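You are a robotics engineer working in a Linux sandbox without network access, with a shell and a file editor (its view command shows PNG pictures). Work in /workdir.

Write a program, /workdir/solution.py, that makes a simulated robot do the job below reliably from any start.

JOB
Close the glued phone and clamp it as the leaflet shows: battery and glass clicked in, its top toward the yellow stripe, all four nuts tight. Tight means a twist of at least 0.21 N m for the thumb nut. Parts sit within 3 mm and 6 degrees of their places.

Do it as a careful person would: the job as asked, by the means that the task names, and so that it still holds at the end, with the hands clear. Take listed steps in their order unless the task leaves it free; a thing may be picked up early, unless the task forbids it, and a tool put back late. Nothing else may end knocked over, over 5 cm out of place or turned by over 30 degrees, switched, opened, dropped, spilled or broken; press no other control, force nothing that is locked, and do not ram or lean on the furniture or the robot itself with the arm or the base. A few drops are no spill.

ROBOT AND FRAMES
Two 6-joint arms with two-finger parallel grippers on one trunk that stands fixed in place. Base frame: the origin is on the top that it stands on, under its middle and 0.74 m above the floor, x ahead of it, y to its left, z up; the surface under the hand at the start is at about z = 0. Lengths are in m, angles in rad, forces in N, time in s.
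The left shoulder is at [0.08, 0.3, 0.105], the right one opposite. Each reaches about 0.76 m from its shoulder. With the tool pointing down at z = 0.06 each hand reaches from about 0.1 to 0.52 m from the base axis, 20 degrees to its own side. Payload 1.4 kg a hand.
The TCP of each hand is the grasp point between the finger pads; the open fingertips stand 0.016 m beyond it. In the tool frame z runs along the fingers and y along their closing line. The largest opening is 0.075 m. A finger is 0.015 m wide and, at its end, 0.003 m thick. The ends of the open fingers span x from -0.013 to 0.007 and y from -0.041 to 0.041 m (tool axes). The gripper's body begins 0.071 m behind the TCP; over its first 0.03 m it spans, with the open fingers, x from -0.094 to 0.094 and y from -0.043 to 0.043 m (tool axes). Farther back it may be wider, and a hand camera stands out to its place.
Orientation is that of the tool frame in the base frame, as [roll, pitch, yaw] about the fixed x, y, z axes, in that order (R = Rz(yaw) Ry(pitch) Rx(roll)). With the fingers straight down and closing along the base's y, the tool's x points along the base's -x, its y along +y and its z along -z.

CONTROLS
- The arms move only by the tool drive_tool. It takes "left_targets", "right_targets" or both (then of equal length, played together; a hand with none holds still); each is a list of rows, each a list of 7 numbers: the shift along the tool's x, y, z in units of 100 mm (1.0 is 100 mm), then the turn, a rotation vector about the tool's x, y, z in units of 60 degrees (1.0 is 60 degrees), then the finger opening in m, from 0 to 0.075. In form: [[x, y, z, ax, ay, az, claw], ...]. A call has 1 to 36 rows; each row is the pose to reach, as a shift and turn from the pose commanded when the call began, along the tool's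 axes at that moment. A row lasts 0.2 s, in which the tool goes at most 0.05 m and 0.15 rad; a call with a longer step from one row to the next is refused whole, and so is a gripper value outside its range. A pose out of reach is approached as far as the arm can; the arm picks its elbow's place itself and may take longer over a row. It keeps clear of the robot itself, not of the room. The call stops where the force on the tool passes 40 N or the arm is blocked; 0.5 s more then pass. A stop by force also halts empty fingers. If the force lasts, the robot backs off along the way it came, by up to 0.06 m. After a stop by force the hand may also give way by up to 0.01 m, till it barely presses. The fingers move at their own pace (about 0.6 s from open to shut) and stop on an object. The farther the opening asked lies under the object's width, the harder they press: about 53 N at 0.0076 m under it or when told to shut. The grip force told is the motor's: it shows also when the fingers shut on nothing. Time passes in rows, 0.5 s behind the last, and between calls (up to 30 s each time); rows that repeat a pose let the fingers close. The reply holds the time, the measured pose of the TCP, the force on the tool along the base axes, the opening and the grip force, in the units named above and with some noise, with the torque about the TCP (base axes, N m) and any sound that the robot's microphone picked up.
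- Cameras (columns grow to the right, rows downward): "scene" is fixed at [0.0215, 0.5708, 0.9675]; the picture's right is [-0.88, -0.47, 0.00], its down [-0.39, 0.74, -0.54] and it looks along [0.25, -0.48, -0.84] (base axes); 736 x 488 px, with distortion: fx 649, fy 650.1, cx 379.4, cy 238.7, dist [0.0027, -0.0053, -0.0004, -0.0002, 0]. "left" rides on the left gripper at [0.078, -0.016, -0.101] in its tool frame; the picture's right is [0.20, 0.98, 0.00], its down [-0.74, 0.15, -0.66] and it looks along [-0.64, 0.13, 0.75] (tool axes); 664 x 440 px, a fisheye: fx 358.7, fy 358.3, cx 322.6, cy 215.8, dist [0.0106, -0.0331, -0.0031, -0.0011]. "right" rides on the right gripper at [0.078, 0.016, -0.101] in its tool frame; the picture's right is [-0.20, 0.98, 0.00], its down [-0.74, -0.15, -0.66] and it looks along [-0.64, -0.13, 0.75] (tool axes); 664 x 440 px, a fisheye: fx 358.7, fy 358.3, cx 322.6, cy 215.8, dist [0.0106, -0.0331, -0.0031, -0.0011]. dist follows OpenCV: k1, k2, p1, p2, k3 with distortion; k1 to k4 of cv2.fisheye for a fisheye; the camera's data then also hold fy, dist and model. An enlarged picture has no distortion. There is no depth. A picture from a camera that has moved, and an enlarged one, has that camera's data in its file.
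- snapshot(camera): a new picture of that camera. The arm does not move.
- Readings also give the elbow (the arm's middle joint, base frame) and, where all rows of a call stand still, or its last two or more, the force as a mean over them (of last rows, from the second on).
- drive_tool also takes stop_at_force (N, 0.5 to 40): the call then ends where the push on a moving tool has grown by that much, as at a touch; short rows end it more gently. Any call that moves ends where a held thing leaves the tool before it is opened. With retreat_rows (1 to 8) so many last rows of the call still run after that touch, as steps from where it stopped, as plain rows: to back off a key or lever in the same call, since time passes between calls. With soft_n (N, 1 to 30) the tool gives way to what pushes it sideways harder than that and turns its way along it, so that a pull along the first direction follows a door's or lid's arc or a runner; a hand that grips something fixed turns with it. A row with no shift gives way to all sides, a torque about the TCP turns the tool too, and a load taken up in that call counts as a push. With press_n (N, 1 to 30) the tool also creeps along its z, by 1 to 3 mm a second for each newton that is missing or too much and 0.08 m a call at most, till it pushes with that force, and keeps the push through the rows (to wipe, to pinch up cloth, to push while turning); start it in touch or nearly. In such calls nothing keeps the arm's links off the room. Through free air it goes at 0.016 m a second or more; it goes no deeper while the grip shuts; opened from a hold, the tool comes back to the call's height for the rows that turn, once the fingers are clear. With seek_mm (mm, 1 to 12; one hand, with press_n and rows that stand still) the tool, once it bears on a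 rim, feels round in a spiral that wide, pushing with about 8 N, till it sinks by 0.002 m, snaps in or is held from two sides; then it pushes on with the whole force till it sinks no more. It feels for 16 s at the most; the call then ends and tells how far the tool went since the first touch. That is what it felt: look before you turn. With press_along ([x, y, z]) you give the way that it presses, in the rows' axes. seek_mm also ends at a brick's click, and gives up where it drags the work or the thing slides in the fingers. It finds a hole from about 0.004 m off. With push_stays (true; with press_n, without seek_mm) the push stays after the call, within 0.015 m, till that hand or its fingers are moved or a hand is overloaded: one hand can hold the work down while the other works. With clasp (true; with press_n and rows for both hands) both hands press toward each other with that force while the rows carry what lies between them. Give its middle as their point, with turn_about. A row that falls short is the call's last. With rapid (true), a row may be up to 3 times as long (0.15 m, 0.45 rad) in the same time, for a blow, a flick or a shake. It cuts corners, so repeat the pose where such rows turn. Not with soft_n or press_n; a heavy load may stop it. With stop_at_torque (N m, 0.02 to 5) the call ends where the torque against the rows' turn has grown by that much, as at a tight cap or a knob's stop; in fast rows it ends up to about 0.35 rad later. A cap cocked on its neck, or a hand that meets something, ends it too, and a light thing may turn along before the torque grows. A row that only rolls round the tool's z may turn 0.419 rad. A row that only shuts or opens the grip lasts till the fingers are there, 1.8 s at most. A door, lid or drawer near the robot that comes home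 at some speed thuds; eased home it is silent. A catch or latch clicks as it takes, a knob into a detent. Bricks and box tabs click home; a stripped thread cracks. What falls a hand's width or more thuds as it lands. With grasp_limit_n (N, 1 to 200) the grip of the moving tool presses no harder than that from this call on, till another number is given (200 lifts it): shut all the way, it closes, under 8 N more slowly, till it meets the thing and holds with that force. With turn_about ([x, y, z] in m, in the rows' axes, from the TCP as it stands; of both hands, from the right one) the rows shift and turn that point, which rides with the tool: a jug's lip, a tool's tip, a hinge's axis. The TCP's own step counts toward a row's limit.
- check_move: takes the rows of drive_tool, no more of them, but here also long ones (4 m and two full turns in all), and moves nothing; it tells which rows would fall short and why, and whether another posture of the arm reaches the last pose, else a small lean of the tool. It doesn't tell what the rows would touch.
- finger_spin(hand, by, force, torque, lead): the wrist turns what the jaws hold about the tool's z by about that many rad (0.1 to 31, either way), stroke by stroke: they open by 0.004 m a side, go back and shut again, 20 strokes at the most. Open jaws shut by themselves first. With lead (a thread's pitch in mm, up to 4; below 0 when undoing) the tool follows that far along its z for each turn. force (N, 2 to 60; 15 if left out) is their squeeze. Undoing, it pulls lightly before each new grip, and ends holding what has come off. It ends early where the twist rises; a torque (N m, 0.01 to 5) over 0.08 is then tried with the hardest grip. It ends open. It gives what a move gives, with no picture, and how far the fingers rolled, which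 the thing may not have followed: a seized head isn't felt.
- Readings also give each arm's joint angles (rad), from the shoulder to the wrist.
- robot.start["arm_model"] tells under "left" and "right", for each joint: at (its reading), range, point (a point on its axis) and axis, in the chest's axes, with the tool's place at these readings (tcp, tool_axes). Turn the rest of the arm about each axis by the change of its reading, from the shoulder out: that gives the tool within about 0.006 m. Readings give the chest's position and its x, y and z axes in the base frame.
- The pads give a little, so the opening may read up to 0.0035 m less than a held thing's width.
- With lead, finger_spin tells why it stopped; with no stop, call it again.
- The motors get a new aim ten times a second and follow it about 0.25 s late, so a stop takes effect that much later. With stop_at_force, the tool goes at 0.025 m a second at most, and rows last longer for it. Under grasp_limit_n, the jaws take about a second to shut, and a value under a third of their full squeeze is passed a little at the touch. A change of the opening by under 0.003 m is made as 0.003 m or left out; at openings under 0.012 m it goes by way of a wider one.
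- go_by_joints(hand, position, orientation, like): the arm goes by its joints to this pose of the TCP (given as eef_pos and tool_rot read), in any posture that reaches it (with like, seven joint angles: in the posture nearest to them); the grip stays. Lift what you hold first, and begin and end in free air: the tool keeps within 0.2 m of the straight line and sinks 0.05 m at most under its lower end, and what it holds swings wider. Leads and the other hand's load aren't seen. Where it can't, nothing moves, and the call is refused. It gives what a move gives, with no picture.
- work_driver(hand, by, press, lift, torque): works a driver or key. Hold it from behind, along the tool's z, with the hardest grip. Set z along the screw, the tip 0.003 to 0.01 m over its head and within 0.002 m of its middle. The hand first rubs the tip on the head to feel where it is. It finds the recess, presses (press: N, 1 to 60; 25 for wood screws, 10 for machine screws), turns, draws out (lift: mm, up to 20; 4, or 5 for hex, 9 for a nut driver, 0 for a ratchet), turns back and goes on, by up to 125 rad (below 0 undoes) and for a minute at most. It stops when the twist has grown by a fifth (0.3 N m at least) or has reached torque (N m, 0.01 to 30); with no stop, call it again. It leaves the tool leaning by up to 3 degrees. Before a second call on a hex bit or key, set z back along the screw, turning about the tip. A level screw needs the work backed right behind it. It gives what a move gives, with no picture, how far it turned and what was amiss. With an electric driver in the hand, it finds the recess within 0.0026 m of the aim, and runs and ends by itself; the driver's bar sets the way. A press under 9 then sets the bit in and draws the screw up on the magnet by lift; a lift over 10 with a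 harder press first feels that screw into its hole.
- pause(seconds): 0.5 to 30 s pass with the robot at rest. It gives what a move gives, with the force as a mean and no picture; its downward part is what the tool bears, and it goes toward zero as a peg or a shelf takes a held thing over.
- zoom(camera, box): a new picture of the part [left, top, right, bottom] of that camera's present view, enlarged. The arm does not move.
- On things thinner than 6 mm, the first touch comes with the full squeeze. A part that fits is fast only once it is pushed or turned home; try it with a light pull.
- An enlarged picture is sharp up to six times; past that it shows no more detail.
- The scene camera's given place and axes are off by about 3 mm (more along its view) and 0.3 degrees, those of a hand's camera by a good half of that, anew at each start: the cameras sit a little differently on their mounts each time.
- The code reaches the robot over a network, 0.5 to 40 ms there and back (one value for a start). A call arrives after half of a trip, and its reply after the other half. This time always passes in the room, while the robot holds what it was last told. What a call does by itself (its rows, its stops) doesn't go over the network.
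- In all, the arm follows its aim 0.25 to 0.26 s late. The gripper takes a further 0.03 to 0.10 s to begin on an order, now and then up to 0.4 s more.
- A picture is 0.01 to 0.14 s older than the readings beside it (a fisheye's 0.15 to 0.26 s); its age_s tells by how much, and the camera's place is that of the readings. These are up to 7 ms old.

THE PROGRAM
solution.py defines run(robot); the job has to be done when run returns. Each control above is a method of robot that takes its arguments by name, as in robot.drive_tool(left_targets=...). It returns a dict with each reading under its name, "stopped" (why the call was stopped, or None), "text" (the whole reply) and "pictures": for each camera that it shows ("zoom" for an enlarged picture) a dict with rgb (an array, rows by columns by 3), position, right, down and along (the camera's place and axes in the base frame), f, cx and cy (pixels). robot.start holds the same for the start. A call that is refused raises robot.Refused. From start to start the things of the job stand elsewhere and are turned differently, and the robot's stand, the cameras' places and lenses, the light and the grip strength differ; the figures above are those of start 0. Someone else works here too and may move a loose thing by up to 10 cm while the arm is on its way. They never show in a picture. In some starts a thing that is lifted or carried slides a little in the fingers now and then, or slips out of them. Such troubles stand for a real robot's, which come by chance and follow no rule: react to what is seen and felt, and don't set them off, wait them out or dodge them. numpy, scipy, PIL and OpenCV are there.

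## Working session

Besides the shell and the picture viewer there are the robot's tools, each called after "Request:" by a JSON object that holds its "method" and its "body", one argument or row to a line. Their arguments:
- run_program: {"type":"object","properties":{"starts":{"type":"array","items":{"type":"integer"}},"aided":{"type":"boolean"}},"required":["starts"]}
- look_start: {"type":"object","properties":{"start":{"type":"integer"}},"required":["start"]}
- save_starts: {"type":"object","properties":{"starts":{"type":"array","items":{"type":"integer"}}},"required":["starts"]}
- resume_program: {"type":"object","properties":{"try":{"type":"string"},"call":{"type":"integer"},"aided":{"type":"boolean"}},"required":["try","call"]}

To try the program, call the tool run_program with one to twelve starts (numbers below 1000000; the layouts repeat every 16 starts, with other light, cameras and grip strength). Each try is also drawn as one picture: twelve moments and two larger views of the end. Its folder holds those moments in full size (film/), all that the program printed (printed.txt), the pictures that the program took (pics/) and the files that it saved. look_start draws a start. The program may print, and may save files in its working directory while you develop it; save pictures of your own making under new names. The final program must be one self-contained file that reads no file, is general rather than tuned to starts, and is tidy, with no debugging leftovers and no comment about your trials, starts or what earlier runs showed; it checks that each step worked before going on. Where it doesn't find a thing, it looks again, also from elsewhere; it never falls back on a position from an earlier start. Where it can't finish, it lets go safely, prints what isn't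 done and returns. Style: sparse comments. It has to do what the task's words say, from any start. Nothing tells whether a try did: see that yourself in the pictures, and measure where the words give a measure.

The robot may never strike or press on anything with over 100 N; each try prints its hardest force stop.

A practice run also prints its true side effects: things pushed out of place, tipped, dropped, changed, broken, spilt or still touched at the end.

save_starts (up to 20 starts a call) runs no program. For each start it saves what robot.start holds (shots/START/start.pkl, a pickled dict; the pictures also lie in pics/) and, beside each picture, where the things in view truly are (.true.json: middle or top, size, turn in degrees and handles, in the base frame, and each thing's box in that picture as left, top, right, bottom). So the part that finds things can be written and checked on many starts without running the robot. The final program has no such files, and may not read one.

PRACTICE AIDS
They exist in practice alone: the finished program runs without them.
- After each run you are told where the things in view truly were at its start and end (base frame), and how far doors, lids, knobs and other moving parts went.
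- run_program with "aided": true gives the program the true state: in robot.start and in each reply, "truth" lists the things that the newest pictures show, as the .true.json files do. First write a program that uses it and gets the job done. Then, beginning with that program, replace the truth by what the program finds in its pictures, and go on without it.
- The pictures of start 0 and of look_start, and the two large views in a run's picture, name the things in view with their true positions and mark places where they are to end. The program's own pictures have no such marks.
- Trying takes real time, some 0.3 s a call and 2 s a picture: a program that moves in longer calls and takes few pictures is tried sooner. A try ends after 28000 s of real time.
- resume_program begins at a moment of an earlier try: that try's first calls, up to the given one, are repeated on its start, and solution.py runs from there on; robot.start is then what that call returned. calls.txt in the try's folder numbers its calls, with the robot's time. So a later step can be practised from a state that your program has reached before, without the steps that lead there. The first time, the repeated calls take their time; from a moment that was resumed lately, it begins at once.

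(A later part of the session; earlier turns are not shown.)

```bash
cd /workdir; sed -n 2040,2060p runs/029_start203/log.txt | cut -c1-200; ls runs/029_start203/dbg | awk -F_ '$1>=1107 && $1<=1124'; cat src/c_parts.py
```

```text
[1107] TAKE <nut right tilt 5 w 27 cost 0.2 at [ 341. -275.    0.] -> slot 13>
[1107] TRAVEL right [ 342. -274.   53.] 0.075 [ 342. -274.   21.]
[1111]  obs review right nut OK sup 0.63 sh 0.87 n 78 z 0.8 [-1.2  0.2  0.2  0.2  0.2 -0.1] fits 4 0.0s
[1112]  obs look right nut OK sup 0.64 sh 0.87 n 78 z 1.0 [-1.3 -0.2  0.3  0.1  0.2 -0.3] fits 4 0.1s
[1114]  obs look right nut OK sup 0.64 sh 0.87 n 78 z 0.4 [-1.3 -0.4  0.1 -0.   0.1 -0.5] fits 12 0.1s
[1114] FORGET nut@[ 341. -275.    0.]/16/0
[1114] FORGET nut@[ 341. -275.    0.]/16/0
[1114] TROUBLE Trouble the nut isn't where it was in sight take
[1114] RECOVER
[1118] STATE nut
[1118] TRAVEL right [ 330. -228.  170.] 0.075
[1122]  obs attempt right nut OK sup 0.91 sh 0.87 n 115 z 1.3 [-0.1 -4.2 -4.7  0.5  0.4  0.8] fits 1 0.0s
[1122]  obs attempt right nut OK sup 0.90 sh 0.88 n 123 z 1.3 [-0.6 -4.1 -4.8  0.5 -0.3  1.9] fits 3 0.0s
[1122]  obs attempt right nut OK sup 0.94 sh 0.84 n 103 z 1.2 [-1.1 -3.7 -4.3  0.5 -1.  -1.2] fits 1 0.0s
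[1122]  obs attempt right nut OK sup 0.90 sh 0.88 n 123 z 1.3 [-0.6 -4.1 -4.8  0.5 -0.3  1.9] fits 3 0.0s
[1123]  = confirm nut@[ 341. -277.    1.]/15/0 | right  nut
[1123]  obs attempt right nut FAIL sup 0.47 sh 0.61 n 41 z 1.5 [-1.4 -2.8  1.4 -1.7 -5.3  0.4] fits 3 0.0s
[1123]  obs attempt right nut FAIL sup 0.37 sh 0.55 n 29 z 1.5 [-0.2 -3.   1.4  3.7 -3.8  0.2] fits 3 0.0s
[1123]  obs attempt right nut FAIL sup 0.39 sh 0.54 n 30 z 1.6 [ 1.4 -2.8  1.5  2.4  5.4  0.4] fits 3 0.0s
[1123]  obs attempt right nut FAIL sup 0.47 sh 0.61 n 41 z 1.5 [-1.4 -2.8  1.4 -1.7 -5.3  0.4] fits 3 0.0s
[1123] TAKE <nut right tilt 5 w 27 cost 0.3 at [ 341. -277.    1.] -> slot 13>
1107_nut.jpg
1111_nut.jpg
1112_nut.jpg
1114_nut.jpg
1122_nut.jpg


# ---------------------------------------------------------------- the parts (mm; z = 0 at the foot)

X_AXIS, Y_AXIS = np.eye(3)[:2]
STUDS = [(-42, -55), (42, 55), (42, -55), (-42, 55)]
PLATE, STUD_TOP = 15, 60


def mirrored(shape, sign, a, b, n1, n2, outer, crease):
    m = np.array([1, sign, 1])
    a, b = (a, b)[::sign]
    shape.edge(m * a, m * b, m * unit(np.array(n1, float)), m * unit(np.array(n2, float)), outer, crease)


def base_shape():
    s = Shape(3.0, graze=0.4)
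    s.prism(rect(-95, 95, -70, 70), 0.5, 14.5, DARK, None)
    s.decal(rect(-90.1, -82, -60, 60), 15.1, YELLOW)
    s.spacing = 1.5
    for x, y in STUDS:
        s.block(ring(x, y, 2.5, 8), PLATE, STUD_TOP)
        s.rod(x, y, 3, 46, 59, ANY)
        s.rod(x, y, 2.7, 20, 43, ANY)
        s.decal(ring(x, y, 2.2, 10), 60.3, ANY)
        s.decal(ring(np.sign(x) * 42.7, np.sign(y) * 18, 1.4, 8), 22.3, BRIGHT)
    return s


def cradle_shape():
    s = Shape(1.5)
    floor, knee, top = 7.5, 19.5, 22.5
    s.block(rect(-22, 22, -36, 36), 0, floor)
    s.rim(rect(-22, 22, -36, 36), 0, GREEN, None, up=-1)
    s.corners(rect(-22, 22, -36, 36), 0, floor, GREEN)
    s.solid([[x, y, z] for y in (-36, 36) for x, z in [(14, floor), (22, floor), (22, top), (17, top), (14, knee)]])
    back, side = unit(np.array([-1.0, 0, 1])), (0, -1, 1)
    s.edge([-22, 36, floor], [-22, -36, floor], UP, -X_AXIS, GREEN, BRIGHT)
    s.edge([22, -36, top], [22, 36, top], UP, X_AXIS, GREEN, BRIGHT)
    s.edge([17, 36, top], [17, -36, top], UP, back, GREEN, BRIGHT)
    s.edge([14, 29.7, knee], [14, -29.7, knee], back, -X_AXIS, GREEN, BRIGHT)
    for g in (1, -1):
        s.solid([[x, g * y, z] for x in (-8, 14)
                 for y, z in [(29.7, floor), (36, floor), (36, top), (32.7, top), (29.7, knee)]])
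        mirrored(s, g, [-8, 36, floor], [-22, 36, floor], UP, Y_AXIS, GREEN, BRIGHT)
        mirrored(s, g, [14, 36, top], [-8, 36, top], UP, Y_AXIS, GREEN, BRIGHT)
        mirrored(s, g, [22, 36, top], [17, 36, top], UP, Y_AXIS, GREEN, BRIGHT)
        mirrored(s, g, [-8, 36, top], [-8, 32.7, top], UP, -X_AXIS, GREEN, BRIGHT)
        mirrored(s, g, [-8, 32.7, top], [14, 32.7, top], UP, side, None, BRIGHT)
        mirrored(s, g, [-8, 29.7, knee], [14, 29.7, knee], side, -Y_AXIS, None, BRIGHT)
        mirrored(s, g, [-8, 36, floor], [-8, 36, top], Y_AXIS, -X_AXIS, GREEN, None)
        mirrored(s, g, [22, 36, floor], [22, 36, top], X_AXIS, Y_AXIS, GREEN, None)
        s.hole(-8, g * 18, 3.7, floor, -GREEN / 2 - BRIGHT)
    return s


def phone_shape():
    s = Shape(2.0)
    outline = rounded(64, 29, 8)
    s.block(outline, 0, 1.3)
    for g in (1, -1):
        s.block(rect(-58, 58, *sorted([g * 27.6, g * 29])), 0, 7)
        s.block(rect(*sorted([g * 62.6, g * 64]), -23, 23), 0, 7)
    s.rim(outline, 0.2, COPPER, None, up=-1)
    for inset, cue in ((0.36, -BRIGHT), (1.08, BRIGHT)):
        s.decal(rounded(64 - inset, 29 - inset, 8 - inset), 7.1, cue)
    s.spacing = 1.0
    for inlay, cue in ((rect(-59, -41.1, -24, 24), GREEN), (rect(45.45, 58.45, -23, 23), DARK)):
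        s.block(inlay, 1.3, 4.45)
        s.rim(inlay, 4.45, cue, None)
        s.rim(inlay, 1.4, cue, None, up=-1)
    for chip in (rect(-55.4, -46.5, 9.5, 18.5), rect(-55.9, -44.05, -20, -0.1)):
        s.decal(chip, 5.03, -GREEN)
    return s


def battery_shape():
    """A box whose edges are rounded, each in facets of 30 degrees."""
    s, r = Shape(graze=0.0), 0.9
    s.block(rect(-38.7, 38.7, -16.7, 16.7), 0.3, 3.7)
    for out, half, length in [(g * axis, *size) for g in (1, -1) for axis, *size in ((X_AXIS, 39, 16), (Y_AXIS, 17, 38))]:
        along, s.spacing = np.cross(UP, out) * length, length / 16
        for angle in range(15, 180, 30):
            n1, n, n2 = (np.cos(a * DEG) * UP + np.sin(a * DEG) * out for a in (angle - 15, angle, angle + 15))
            at = (half - r) * out + (4 - r if angle < 90 else r) * UP + r * n
            s.edge(at - along, at + along, n1, n2, WHITE if angle < 90 else BLUE, BRIGHT if angle == 45 else None)
    return s


def glass_shape():
    s = Shape(2.0)
    s.prism(rounded(64, 29, 7.7), 1.5, 4, WHITE, None)
    s.block(rounded(62, 27, 6), 0, 1.5)
    s.decal(rect(-48, 52, -26, 26), 4, -WHITE)
    s.edge([-26, -24, 4], [-26, 24, 4], UP, UP, None, YELLOW)
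    s.decal(rect(-57.6, -54.6, -9, 9), 4, -BRIGHT)
    return s


def pad_shape():
    s = Shape(2.0)
    outline = rounded(63.5, 28.5, 8)
    s.block(outline, 0, 10)
    s.rim(outline, 10, (BLUE + WHITE) / 2, BRIGHT)
    s.rim(outline, 0, COPPER, None, up=-1)
    for a, b in zip(outline, np.roll(outline, -1, 0)):
        n = unit(np.array([b[1] - a[1], a[0] - b[0], 0]))
        s.edge([*a, 4.2], [*b, 4.2], n, n, None, -COPPER)
    s.prism(rect(-17.5, 17.5, -8.8, 8.8), 10, 25.5, -BRIGHT, None)
    return s


def sleeve_shape():
    s = Shape(1.0)
    s.block(ring(0, 0, 10), 0, 28)
    s.rod(0, 0, 10, 1, 27, ANY)
    for z, up in ((28, 1), (0, -1)):
        s.rim(ring(0, 0, 10.03, 40), z, ANY, ANY, up)
        s.hole(0, 0, 3.6, z, up=up)
    return s


def bar_shape():
    s = Shape(1.5)
    s.prism(rect(-10, 10, -67, 67), 0, 10, BLUE)
    for y in (-55, 55):
        s.hole(0, y, 3.8, 10, -BLUE / 2 - BRIGHT)
    return s


def nut_shape():
    s = Shape(1.0)
    s.prism(ring(0, 0, 14.1, 12), 5, 15, YELLOW, ANY)
    s.block(ring(0, 0, 8), 0, 5)
    s.rim(ring(0, 0, 8), 0, YELLOW, ANY, up=-1)
    for z, up in ((15, 1), (0, -1)):
        s.hole(0, 0, 3.4, z, up=up)
    return s


def finger_shape(g):
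    """The finger on the +y (g = 1) or -y side, its pad at y = 0."""
    s = Shape(1.5, graze=0.02)
    mirrored(s, g, [-7.15, -0.2, 13], [-44.1, 1.72, -29], -Y_AXIS, (-1, 0, 0.8), -BRIGHT, None)
    mirrored(s, g, [4, -0.2, 15], [-4, -0.2, 15], -Y_AXIS, UP, -BRIGHT, None)
    mirrored(s, g, [6.84, 3.7, 10], [7.19, 8.48, -16], (0, 1, 0.2), X_AXIS, -BRIGHT, None)
    mirrored(s, g, [7.28, 12.04, -23], [7.13, 21.39, -45], (0, 1, 0.5), X_AXIS, -BRIGHT, None)
    for sections in ([(15, -5.4, 0, 2.8), (-19, -35, 1.2, 9.5)], [(-19, -35, 1.2, 9.5), (-46, -59, 2.4, 22)],
                     [(-46, -59, 2.4, 22), (-62, -92, 2.8, 24)]):
        s.solid([[x, g * y, z] for z, back, inner, outer in sections for x in (back, 7.2) for y in (inner, outer)])
    return s


def palm_shape():
    s = Shape()
    s.block(rect(-94, 16, -50, 50), -100, -56)
    return s


def leaflet_shape():
    """Origin at the middle of its foot, x toward the wall that it leans to."""
    s = Shape(8.0)
    s.decal(rect(-210, 210, 0, 301), 0, WHITE)
    for dark in ([[-194, 206], [-123, 188], [-105, 228], [-169, 244]], [[-77, 33], [7, 10], [28, 57], [-47, 75]],
                 rect(81, 174, 11, 80)):
        s.decal(np.array(dark, float), 0, -BRIGHT)
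    return s.placed(shift(0, 0, 2 * MM) @ turn("z", -90 * DEG) @ turn("x", 60 * DEG))


FINGERS = {g: finger_shape(g) for g in (1, -1)}
PALM = palm_shape()
LEAFLET = leaflet_shape()
TIP = 16 * MM


class Kind:
    """A sort of part; lengths are given in mm.

    mark:  a patch that stands out from its surround: cue, x, z, length, width, gap to the surround, least contrast
    tint:  the log of red and of blue over green in that patch
    proof: the share of its edges that a picture has to show
    turns: how many turns about z leave it alike
    grips: x, y, height of the fingertips, yaw, width, cost
    give:  how far the fingertips may be off that height
    room:  how much wider than the part the fingers open to take it
    slide: how far along the part a grip may be shifted where the fingers have little room
    mat:   the dark mat on whose stand it is laid out"""

    def __init__(self, name, shape, mark, tint, proof, turns=1, grips=(), give=1.2, room=14, slide=0, mat=None):
        self.name, self.shape, self.mark, self.tint, self.proof = name, shape, mark, np.array(tint), proof
        self.turns, self.grips, self.give, self.room, self.slide, self.mat = turns, grips, give, room * MM, slide, mat
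        self.upright = self
        self.size = shape.points.max(0)
        self.height = self.size[2]
        self.radius = np.linalg.norm(shape.points[:, :2], axis=1).max()
        self.alike = np.array([turn("z", 2 * np.pi * k / turns) for k in range(turns)])

    def toppled(self, x, z, angle, mark, turns, tips):
        """The same part lying on its side or head, as a kind of its own."""
        shape = self.shape.placed(shift(x * MM, 0, z * MM) @ turn("y", angle * DEG))
        grips = [(0, 0, tips, yaw, self.grips[0][4], 0) for yaw in (0, 180)]
        kind = Kind("toppled " + self.name, shape, mark, self.tint, 0.8, turns, grips)
        kind.upright = self
        return kind


BASE = Kind("base", base_shape(), (YELLOW, -86, 15, 6, 120, 6, 0.25), (0.22, -1.1), 0.6)
CRADLE = Kind("cradle", cradle_shape(), (GREEN, 0, 12, 44, 70, 10, 0.15), (-0.57, -0.37), 0.6, 1,
              [(18, 0, 10.5, yaw, 8, 0) for yaw in (90, -90)] + [(1, y, 10.5, 180, 6.3, 2) for y in (-32.85, 32.85)], slide=6)
PHONE = Kind("phone", phone_shape(), (COPPER, 2, 2, 84, 54, 9, 0.1), (0.27, -0.46), 0.64, 1,
             [(0, 0, z, yaw, 58, cost) for yaw in (0, 180) for z, cost in ((-1, 0), (2, 1))],
             slide=44, mat=rect(-85, 85, -47, 143))
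BATTERY = Kind("battery", battery_shape(), (WHITE, 0, 4, 74, 32, 4, 0.08), (0, -0.01), 0.64, 2,
               [(0, 0, 0.8, 0, 34, 0)], 0.6, 8, slide=26, mat=rect(-85, 85, -149, 149))
GLASS = Kind("glass", glass_shape(), (YELLOW, -37, 4, 20, 46, 3, 0.25), (0.25, -1.3), 0.82, 1,
             [(0, 0, 0.8, yaw, 58, 0) for yaw in (0, 180)], 0.6, slide=46, mat=rect(-85, 85, -143, 47))
PAD = Kind("pad", pad_shape(), (-BRIGHT, 0, 20, 34, 18, 7, 0.25), (0, -0.02), 0.66, 2,
           [(0, 0, 13, 0, 17.6, 0), (0, 0, 13, 90, 35, 0.5)])
SLEEVE = Kind("sleeve", sleeve_shape(), (-BRIGHT, 0, 28, 5, 5, 2, 0.08), (0.03, -0.08), 0.72, 24, [(0, 0, 15, 0, 20, 0)], 1.6)
BAR = Kind("bar", bar_shape(), (BLUE, 0, 8, 18, 128, 6, 0.25), (-0.33, 0.47), 0.8, 2,
           [(0, y, 2.5, 90, 20, abs(y) / 20) for y in (0, -20, 20)], slide=34)
NUT = Kind("nut", nut_shape(), (YELLOW, 0, 13, 22, 22, 8, 0.2), (0.22, -0.9), 0.7, 12, [(0, 0, 4, 0, 27.3, 0)])
KINDS = [BASE, PHONE, GLASS, CRADLE, BAR, PAD, BATTERY, NUT, SLEEVE]
TOPPLED = [SLEEVE.toppled(-14, 10, 90, (WHITE, 0, 13, 14, 14, 12, 0.15), 2, 3.5),
           NUT.toppled(-10, 13.6, 90, (YELLOW, 0, 15, 14, 14, 13, 0.2), 1, 7.5),
           NUT.toppled(0, 15, 180, (YELLOW, 0, 8, 22, 22, 8, 0.2), 12, 1.5)]
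STAND = 12 * MM
```

```bash
cd /workdir; python3 -c "
import cv2,numpy as np
ims=[cv2.imread('runs/029_start203/dbg/'+n) for n in ['1111_nut.jpg','1112_nut.jpg','1114_nut.jpg']]
print([i.shape for i in ims])
H=max(i.shape[0] for i in ims)
cv2.imwrite('/tmp/a.png',np.hstack([np.pad(i,((0,H-i.shape[0]),(0,0),(0,0))) for i in ims]))
"
```

```text
[(440, 664, 3), (664, 664, 3), (664, 664, 3)]
```

View /tmp/a.png

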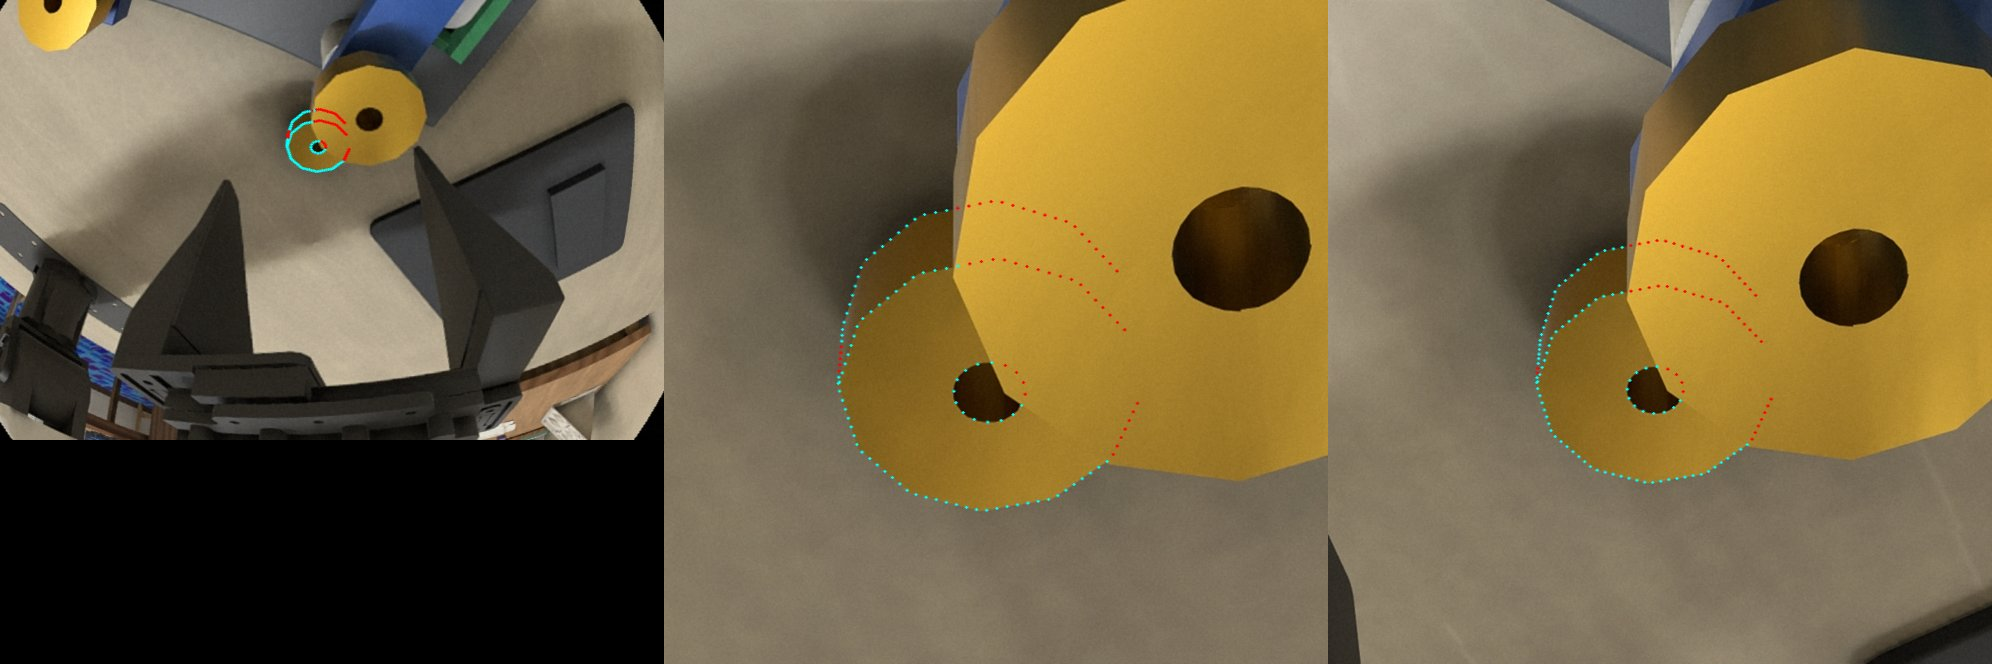

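```bash
cd /workdir; cat src/e_plan.py; grep -n "def bar" -A14 src/d_arm.py
```

```text
# ---------------------------------------------------------------- room for the hand

def hand_points():
    """Points under one finger (y from its pad) and under the rest of the hand, in the tool's frame."""
    finger = []
    for z in np.r_[np.arange(16, -4, -2.5), np.arange(-4, -60, -5)]:
        back = np.interp(-z, [-16, 19, 46, 60], [-5.5, -35, -64, -94])
        thick = np.interp(-z, [-16, 19, 46, 60], [3, 9.5, 22, 24])
        n = int((7 - back) / 7) + 2
        finger += [(x, y, z) for x in np.linspace(back, 7, n) for y in (0, thick)]
        finger += [(x, y, z) for x in (back, 7) for y in np.arange(6, thick, 6)]
    body = [(x, y, -58) for x in np.linspace(-96, 16, 15) for y in np.linspace(-50, 50, 13)]
    body += [(x, y, -78) for x in np.linspace(20, 100, 9) for y in np.linspace(-40, 40, 9)]
    body += [(x, y, z) for x, y in ring(-44, 0, 45, 12) for z in (-130, -190, -250)]
    body += [(100, y, -125) for y in (-40, 0, 40)]
    return np.array(finger) * MM, np.array(body) * MM


FINGER_POINTS, BODY_POINTS = hand_points()


# The robot keeps these balls on its hand (x, y, z, radius) out of these boxes (x, y, half sizes) and off its upper arm.
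GUARD_BALLS = MM * np.array([(7, 10, 4, 30), (7, -10, 4, 30), (-44, 11, -64, 82), (-44, -11, -64, 82),
                             (-3, 49, -55, 45), (-3, -49, -55, 45), (83, -19, -134, 48)])
GUARD_BOXES = MM * np.array([(60, 300, 12, 82, 52), (60, -300, 12, 82, 52), (0, 0, 14, 14, 400), (0, 0, 30, 30, 40)])


def guard_room(side, q, opening):
    """How far the hand is from where the robot would stop it for its own sake."""
    _, shoulder, *_, tool = links(side, q)
    balls = GUARD_BALLS[:, :3] * [1, np.sign(ROOT[side][1]), 1]
    balls[:2, 1] += np.sign(balls[:2, 1]) * opening / 2
    balls = balls @ np.swapaxes(tool[:, :3, :3], 1, 2) + tool[:, None, :3, 3]
    local = (balls - shoulder[:, None, :3, 3]) @ shoulder[:, :3, :3]
    local[..., 2] -= np.clip(local[..., 2], -5 * MM, UPPER)
    gaps = [np.linalg.norm(local, axis=-1) - 19 * MM]
    for x, y, *size in GUARD_BOXES:
        gaps.append(np.linalg.norm(np.maximum(np.abs(balls - [x, y, 0]) - size, 0), axis=-1))
    return (np.min(gaps, 0) - GUARD_BALLS[:, 3]).min(-1)


def body_room(arm, q, opening):
    """The guard goes by the readings, a touch by the true angles."""
    return np.minimum(guard_room(arm.name, q, opening), guard_room(arm.name, arm.true(q, arm.x), opening) + 5 * MM)


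def hand_cloud(opening):
    finger = FINGER_POINTS + [0, opening / 2, 0]
    return np.vstack([finger, finger * [1, -1, 1], BODY_POINTS])


class Terrain:
    """Heights of everything on the table, one cell per mm."""
    corner, cells = np.array([-0.2, -1.0]), (1100, 1900)

    def __init__(self, solids):
        self.height = np.zeros(self.cells, np.uint8)
        for points in sorted(solids, key=lambda p: p[:, 2].max()):
            outline = cv2.convexHull(np.round((points[:, :2] - self.corner)[:, ::-1] / MM).astype(np.int32))
            cv2.fillConvexPoly(self.height, outline, int(np.clip(np.ceil(points[:, 2].max() / MM - 0.3), 0, 255)))
        self.grown = {}

    def under(self, points, margin):
        if margin not in self.grown:
            self.grown[margin] = cv2.dilate(self.height, cv2.getStructuringElement(
                cv2.MORPH_ELLIPSE if margin < 5 else cv2.MORPH_RECT, (2 * margin + 1,) * 2))
        cell = np.clip(np.round((points[..., :2] - self.corner) / MM), 0, np.array(self.cells) - 1).astype(int)
        return self.grown[margin][cell[..., 0], cell[..., 1]] * MM

    def clearance(self, poses, cloud, margin, floor=0.0):
        """Height of each pose's lowest point over whatever stands within margin (mm) of it."""
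        points = cloud @ np.swapaxes(poses[..., :3, :3], -1, -2) + poses[..., None, :3, 3]
        under = self.under(points, margin)
        return (np.minimum(points[..., 2], 0.254) - np.where(under > 0, np.maximum(under, floor), floor)).min(-1)

    def resting(self, part):
        """A part's pose, set level if it nearly is, and lifted where it would reach a little into what bears it."""
        T = part.pose if tilt_of(part.pose) > 2.5 * DEG else flat(*part.pose[:3, 3], yaw_of(part.pose))
        points = apply(T, part.kind.shape.points)
        depth = self.under(points, 0) - points[:, 2]
        return raised(T, max(-points[:, 2].min(), depth.max(initial=0, where=depth < 4.5 * MM)))

    def elbow_room(self, arm, q):
        out = SHOULDER + UPPER * np.sin(q[:, 1:2])
        return self.under(ROOT[arm.name][:2] + out * np.c_[np.cos(q[:, 0]), np.sin(q[:, 0])], 65) < 0.25


# ---------------------------------------------------------------- choosing grips and ways

TILTS = DEG * np.array([0, 5, 10, 15, 20, 25, 30, 35, -5, -10, -15, -20, -25, -30, -35, -40])
DETOUR = 3.0


class Grip:
    """The tool's pose in the part's frame, leaning about the line on which the fingers close."""

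    def __init__(self, grip, tilt, room=0.0):
        x, y, z, yaw, width, cost = grip
        self.width, self.tilt, self.room = width * MM, tilt, room
        self.cost = cost + (tilt / (18 * DEG)) ** 2 * (1 if tilt > 0 else 1.5)
        self.pose = tool_down(MM * np.array([x, y, z + 5.5 * abs(np.sin(tilt))]), yaw * DEG, tilt) @ shift(0, 0, -TIP)


@lru_cache
def kind_grips(kind, cramped=False):
    """Cramped grips open less widely, and may sit higher and off the middle."""
    shifts = [(s, dz) for s in np.unique(np.linspace(-1, 1, 5) * kind.slide) for dz in (0, 0.8, 1.6)] if cramped else [(0, 0)]
    grips = [Grip((x + s * np.cos(yaw * DEG), y + s * np.sin(yaw * DEG), z + dz, yaw, width, cost + abs(s) / 20 + 4 * dz),
                  tilt, 7 * MM if cramped else kind.room)
             for x, y, z, yaw, width, cost in kind.grips for s, dz in shifts for tilt in TILTS]
    itself = Terrain(kind.shape.hulls)
    return [grip for grip in grips if itself.clearance(grip.pose, hand_cloud(grip.width + 5 * MM), 1, floor=-1.0) > 0]


def penalty(room, least, enough, scale):
    return np.where(room > least, (np.maximum(enough - room, 0) / scale) ** 2, np.inf)


def strain(arm, poses, lift, opening, terrain):
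    """What it costs to stand at each pose and to rise from it by lift; infinite where that can't be done."""
    q, risen, opening = arm.joints(poses), arm.joints(raised(poses, lift)), min(opening, WIDE_OPEN)
    room, elbow = np.minimum(leeway(q), leeway(risen)), np.minimum(q[:, 2], risen[:, 2])
    cost = penalty(room, 3 * DEG, 12 * DEG, 7 * DEG) + penalty(elbow, 41 * DEG, 55 * DEG, 9 * DEG)
    cost += np.take([0, DETOUR, np.inf], arm.setbacks(q), mode="clip")
    able = np.flatnonzero(np.isfinite(cost))
    cost[able] += penalty(body_room(arm, q[able], opening), 0, 24 * MM, 8 * MM)
    able, cloud = np.flatnonzero(np.isfinite(cost)) if terrain else [], hand_cloud(opening)
    for some in (able[k:k + 100] for k in range(0, len(able), 100)):
        tight = terrain.clearance(poses[some], cloud, 2, floor=0.5 * MM)
        roomy = terrain.clearance(poses[some], cloud[cloud[:, 2] < 5 * MM], 7)
        clear = (tight > -0.01 * MM) & (terrain.clearance(poses[some], BODY_POINTS, 12) > -35 * MM)
        clear &= terrain.elbow_room(arm, q[some])
        cost[some] += np.where(clear, np.clip((6 * MM - roomy) / (8 * MM), 0, 2), np.inf)
    return cost


def eased(arm, corners, pace):
    """Rows along a polyline of joint angles that start and end gently."""
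    corners = np.array(corners)
    poses = [forward(arm.name, q) for q in corners]
    need = [max(norm(d[:3]) / pace, norm(d[3:]) / 0.135, np.abs(b - a).max() / 0.16, 1e-6)
            for a, b, d in zip(corners, corners[1:], (unstep(inv(A) @ B) for A, B in zip(poses, poses[1:])))]
    along = np.r_[0, np.cumsum(need)]
    at = easing(along[-1]) * along[-1]
    return list(np.stack([np.interp(at, along, corners[:, j]) for j in range(6)], 1))


def routes(arm, goal, terrain, cloud):
    """Ways up, across and down to the goal: the low ones that are clear first, then those that are nearly so."""
    start, tight = arm.pose, []

    def column(T, z):
        n = int(max(z - T[2, 3], 0) / 0.02) + 1
        return [arm.reach(raised(T, max(z - T[2, 3], 0) * k / n)) for k in range(1, n + 1)]

    def drawn_in(T, z, radius):
        out = (T[:3, 3] - ROOT[arm.name]) * [1, 1, 0]
        return arm.reach(shift(*(out * (np.clip(norm(out), 0.22, radius) / norm(out) - 1))) @ raised(T, max(z - T[2, 3], 0)))

    for z, radius in [(z, None) for z in (0.07, 0.09, 0.11, 0.13)] + [(z, r) for r in (0.36, 0.26, 0.22) for z in (0.12, 0.16)]:
        up, down = column(start, z), column(goal, z)[::-1]
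        via = [up[-1]] + ([drawn_in(T, z, radius) for T in (start, goal)] if radius else []) + [down[0]]
        if leeway(np.array(via)).min() < -1 * DEG:
            continue
        across = np.array([a + (b - a) * s for a, b in zip(via, via[1:])
                           for s in np.linspace(0, 1, int(np.abs(b - a).max() / 0.06) + 2)])
        clear = terrain.clearance(arm.model(across, arm.x), cloud, 12, floor=28 * MM) - ~terrain.elbow_room(arm, across)
        room = min(clear.min(), 2 * body_room(arm, across, WIDE_OPEN).min() - 8 * MM)
        way = [arm.link, *up, *across, *down, arm.reach(goal)]
        if room > 12 * MM:
            yield way
        elif room > -20 * MM:
            tight.append((room, way))
    yield from (way for _, way in sorted(tight, key=lambda t: -t[0]))
196:    def bar(self, q):
197-        self.barred = np.vstack([self.barred, q])
198-
199-    def setbacks(self, q):
200-        """How often the arm has failed to get to about these postures."""
201-        return (np.abs(q[..., None, :] - self.barred).max(-1) < 9 * DEG).sum(-1)
202-
203-    def order(self, control, rows, **options):
204-        steps = np.array([unstep(inv(self.command) @ forward(self.name, q)) for q, _ in rows])
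205-        # A check takes the turns literally, so they must run on past half a turn.
206-        for before, now in zip(steps[:, 3:], steps[1:, 3:]) if control == "check_move" else ():
207-            now += unit(now) * 2 * np.pi * np.round((before - now) @ unit(now) / (2 * np.pi))
208-        targets = np.c_[steps / (UNITS * ([100] * 3 + [60] * 3)), np.clip([width for _, width in rows], 0, WIDE_OPEN)]
209-        return self.wire.call(control, **{self.name + "_targets": targets.tolist()}, **options)
210-
```

```bash
cd /workdir; grep -nE "DROP|RECOVER|TAKE|TROUBLE|confirm|FORGET|GIVEUP|SET_DOWN" runs/029_start202/log.txt | awk -F'[][]' '$2>=700 && $2<=830' | cut -c1-170 | head -40; echo; grep -nE "DROP|RECOVER|TAKE|TROUBLE|confirm|FORGET|GIVEUP|SET_DOWN" runs/029_start205/log.txt | cut -c1-170 | tail -14
```

```text
1379:[714] DROP sleeve [237.  82.  68.]
1380:[714] TROUBLE Trouble injected drop in follow carry
1381:[714] RECOVER
1382:[715] FORGET sleeve@[240.  83.  70.]/-33/0
1499:[731]  = confirm toppled sleeve@[169. 234.   1.]/112/1 | left  toppled sleeve
1500:[731] TAKE <toppled sleeve right tilt 30 w 20 cost 7.1 at [169. 234.   1.] -> table [100. 140.]>
1513:[744] TROUBLE Trouble no clear way in carry travel
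1514:[744] RECOVER
1516:[745] TAKE <toppled sleeve right tilt 35 w 20 cost 7.4 at [169. 234.   1.] -> table [120. 140.]>
1535:[759] SET_DOWN right [120. 140.  13.]
1537:[763] DROP toppled sleeve [155. 202.  63.]
1538:[763] TROUBLE Trouble injected drop in follow carry
1539:[763] RECOVER
1540:[764] FORGET toppled sleeve@[147. 195.  56.]/-91/18
1566:[772]  = confirm toppled sleeve@[101. 203.   2.]/92/1 | right  toppled sleeve
1567:[772] TAKE <sleeve left tilt 5 w 20 cost 0.1 at [264. 159.   0.] -> slot 8>
1588:[789] DROP sleeve [276. 132.  67.]
1589:[789] TROUBLE Trouble injected drop in follow carry
1590:[789] RECOVER
1591:[790] FORGET sleeve@[285. 116.  72.]/-20/1
1598:[795]  = confirm sleeve@[266. 160.   1.]/-0/0 | left  sleeve
1612:[795] TAKE <sleeve left tilt 0 w 20 cost 0.1 at [266. 160.   1.] -> slot 9>
1634:[810] DROP sleeve [323. 149.  71.]
1635:[810] TROUBLE Trouble injected drop in follow carry
1636:[810] RECOVER
1637:[811] FORGET sleeve@[331. 146.  73.]/-72/0
1643:[816]  = confirm sleeve@[313. 150.   1.]/-0/0 | left  sleeve
1646:[816] TAKE <sleeve left tilt -5 w 20 cost 0.1 at [313. 150.   1.] -> slot 8>

185:[79]  = confirm cradle@[ 152. -320.    0.]/170/0 | right  cradle
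187:[80]  = confirm bar@[ 376. -445.    0.]/86/0 | right  bar
265:[98]  = confirm battery@[ 381. -201.   12.]/93/0 | left  battery
276:[99]  = confirm sleeve@[ 119. -118.   -0.]/-0/0 | left  sleeve
282:[99] TAKE <cradle left tilt 5 w 8 cost 0.1 at [170. 408.   1.] -> slot 1>
327:[144] TAKE <cradle right tilt -35 w 6 cost 8.1 at [ 151. -321.    0.] -> table [ 220. -360.]>
356:[158] SET_DOWN right [ 220. -360.    0.]
363:[170] TAKE <cradle right tilt 0 w 8 cost 0.0 at [ 221. -358.    0.] -> slot 0>
394:[187] DROP cradle [ 291. -291.   96.]
395:[187] TROUBLE Trouble injected drop in follow carry
396:[187] RECOVER
397:[188] FORGET cradle@[ 301. -277.   97.]/111/0
761:[388] TROUBLE Stuck can't find the cradle in seek advance
762:[388] GIVEUP cradle
```

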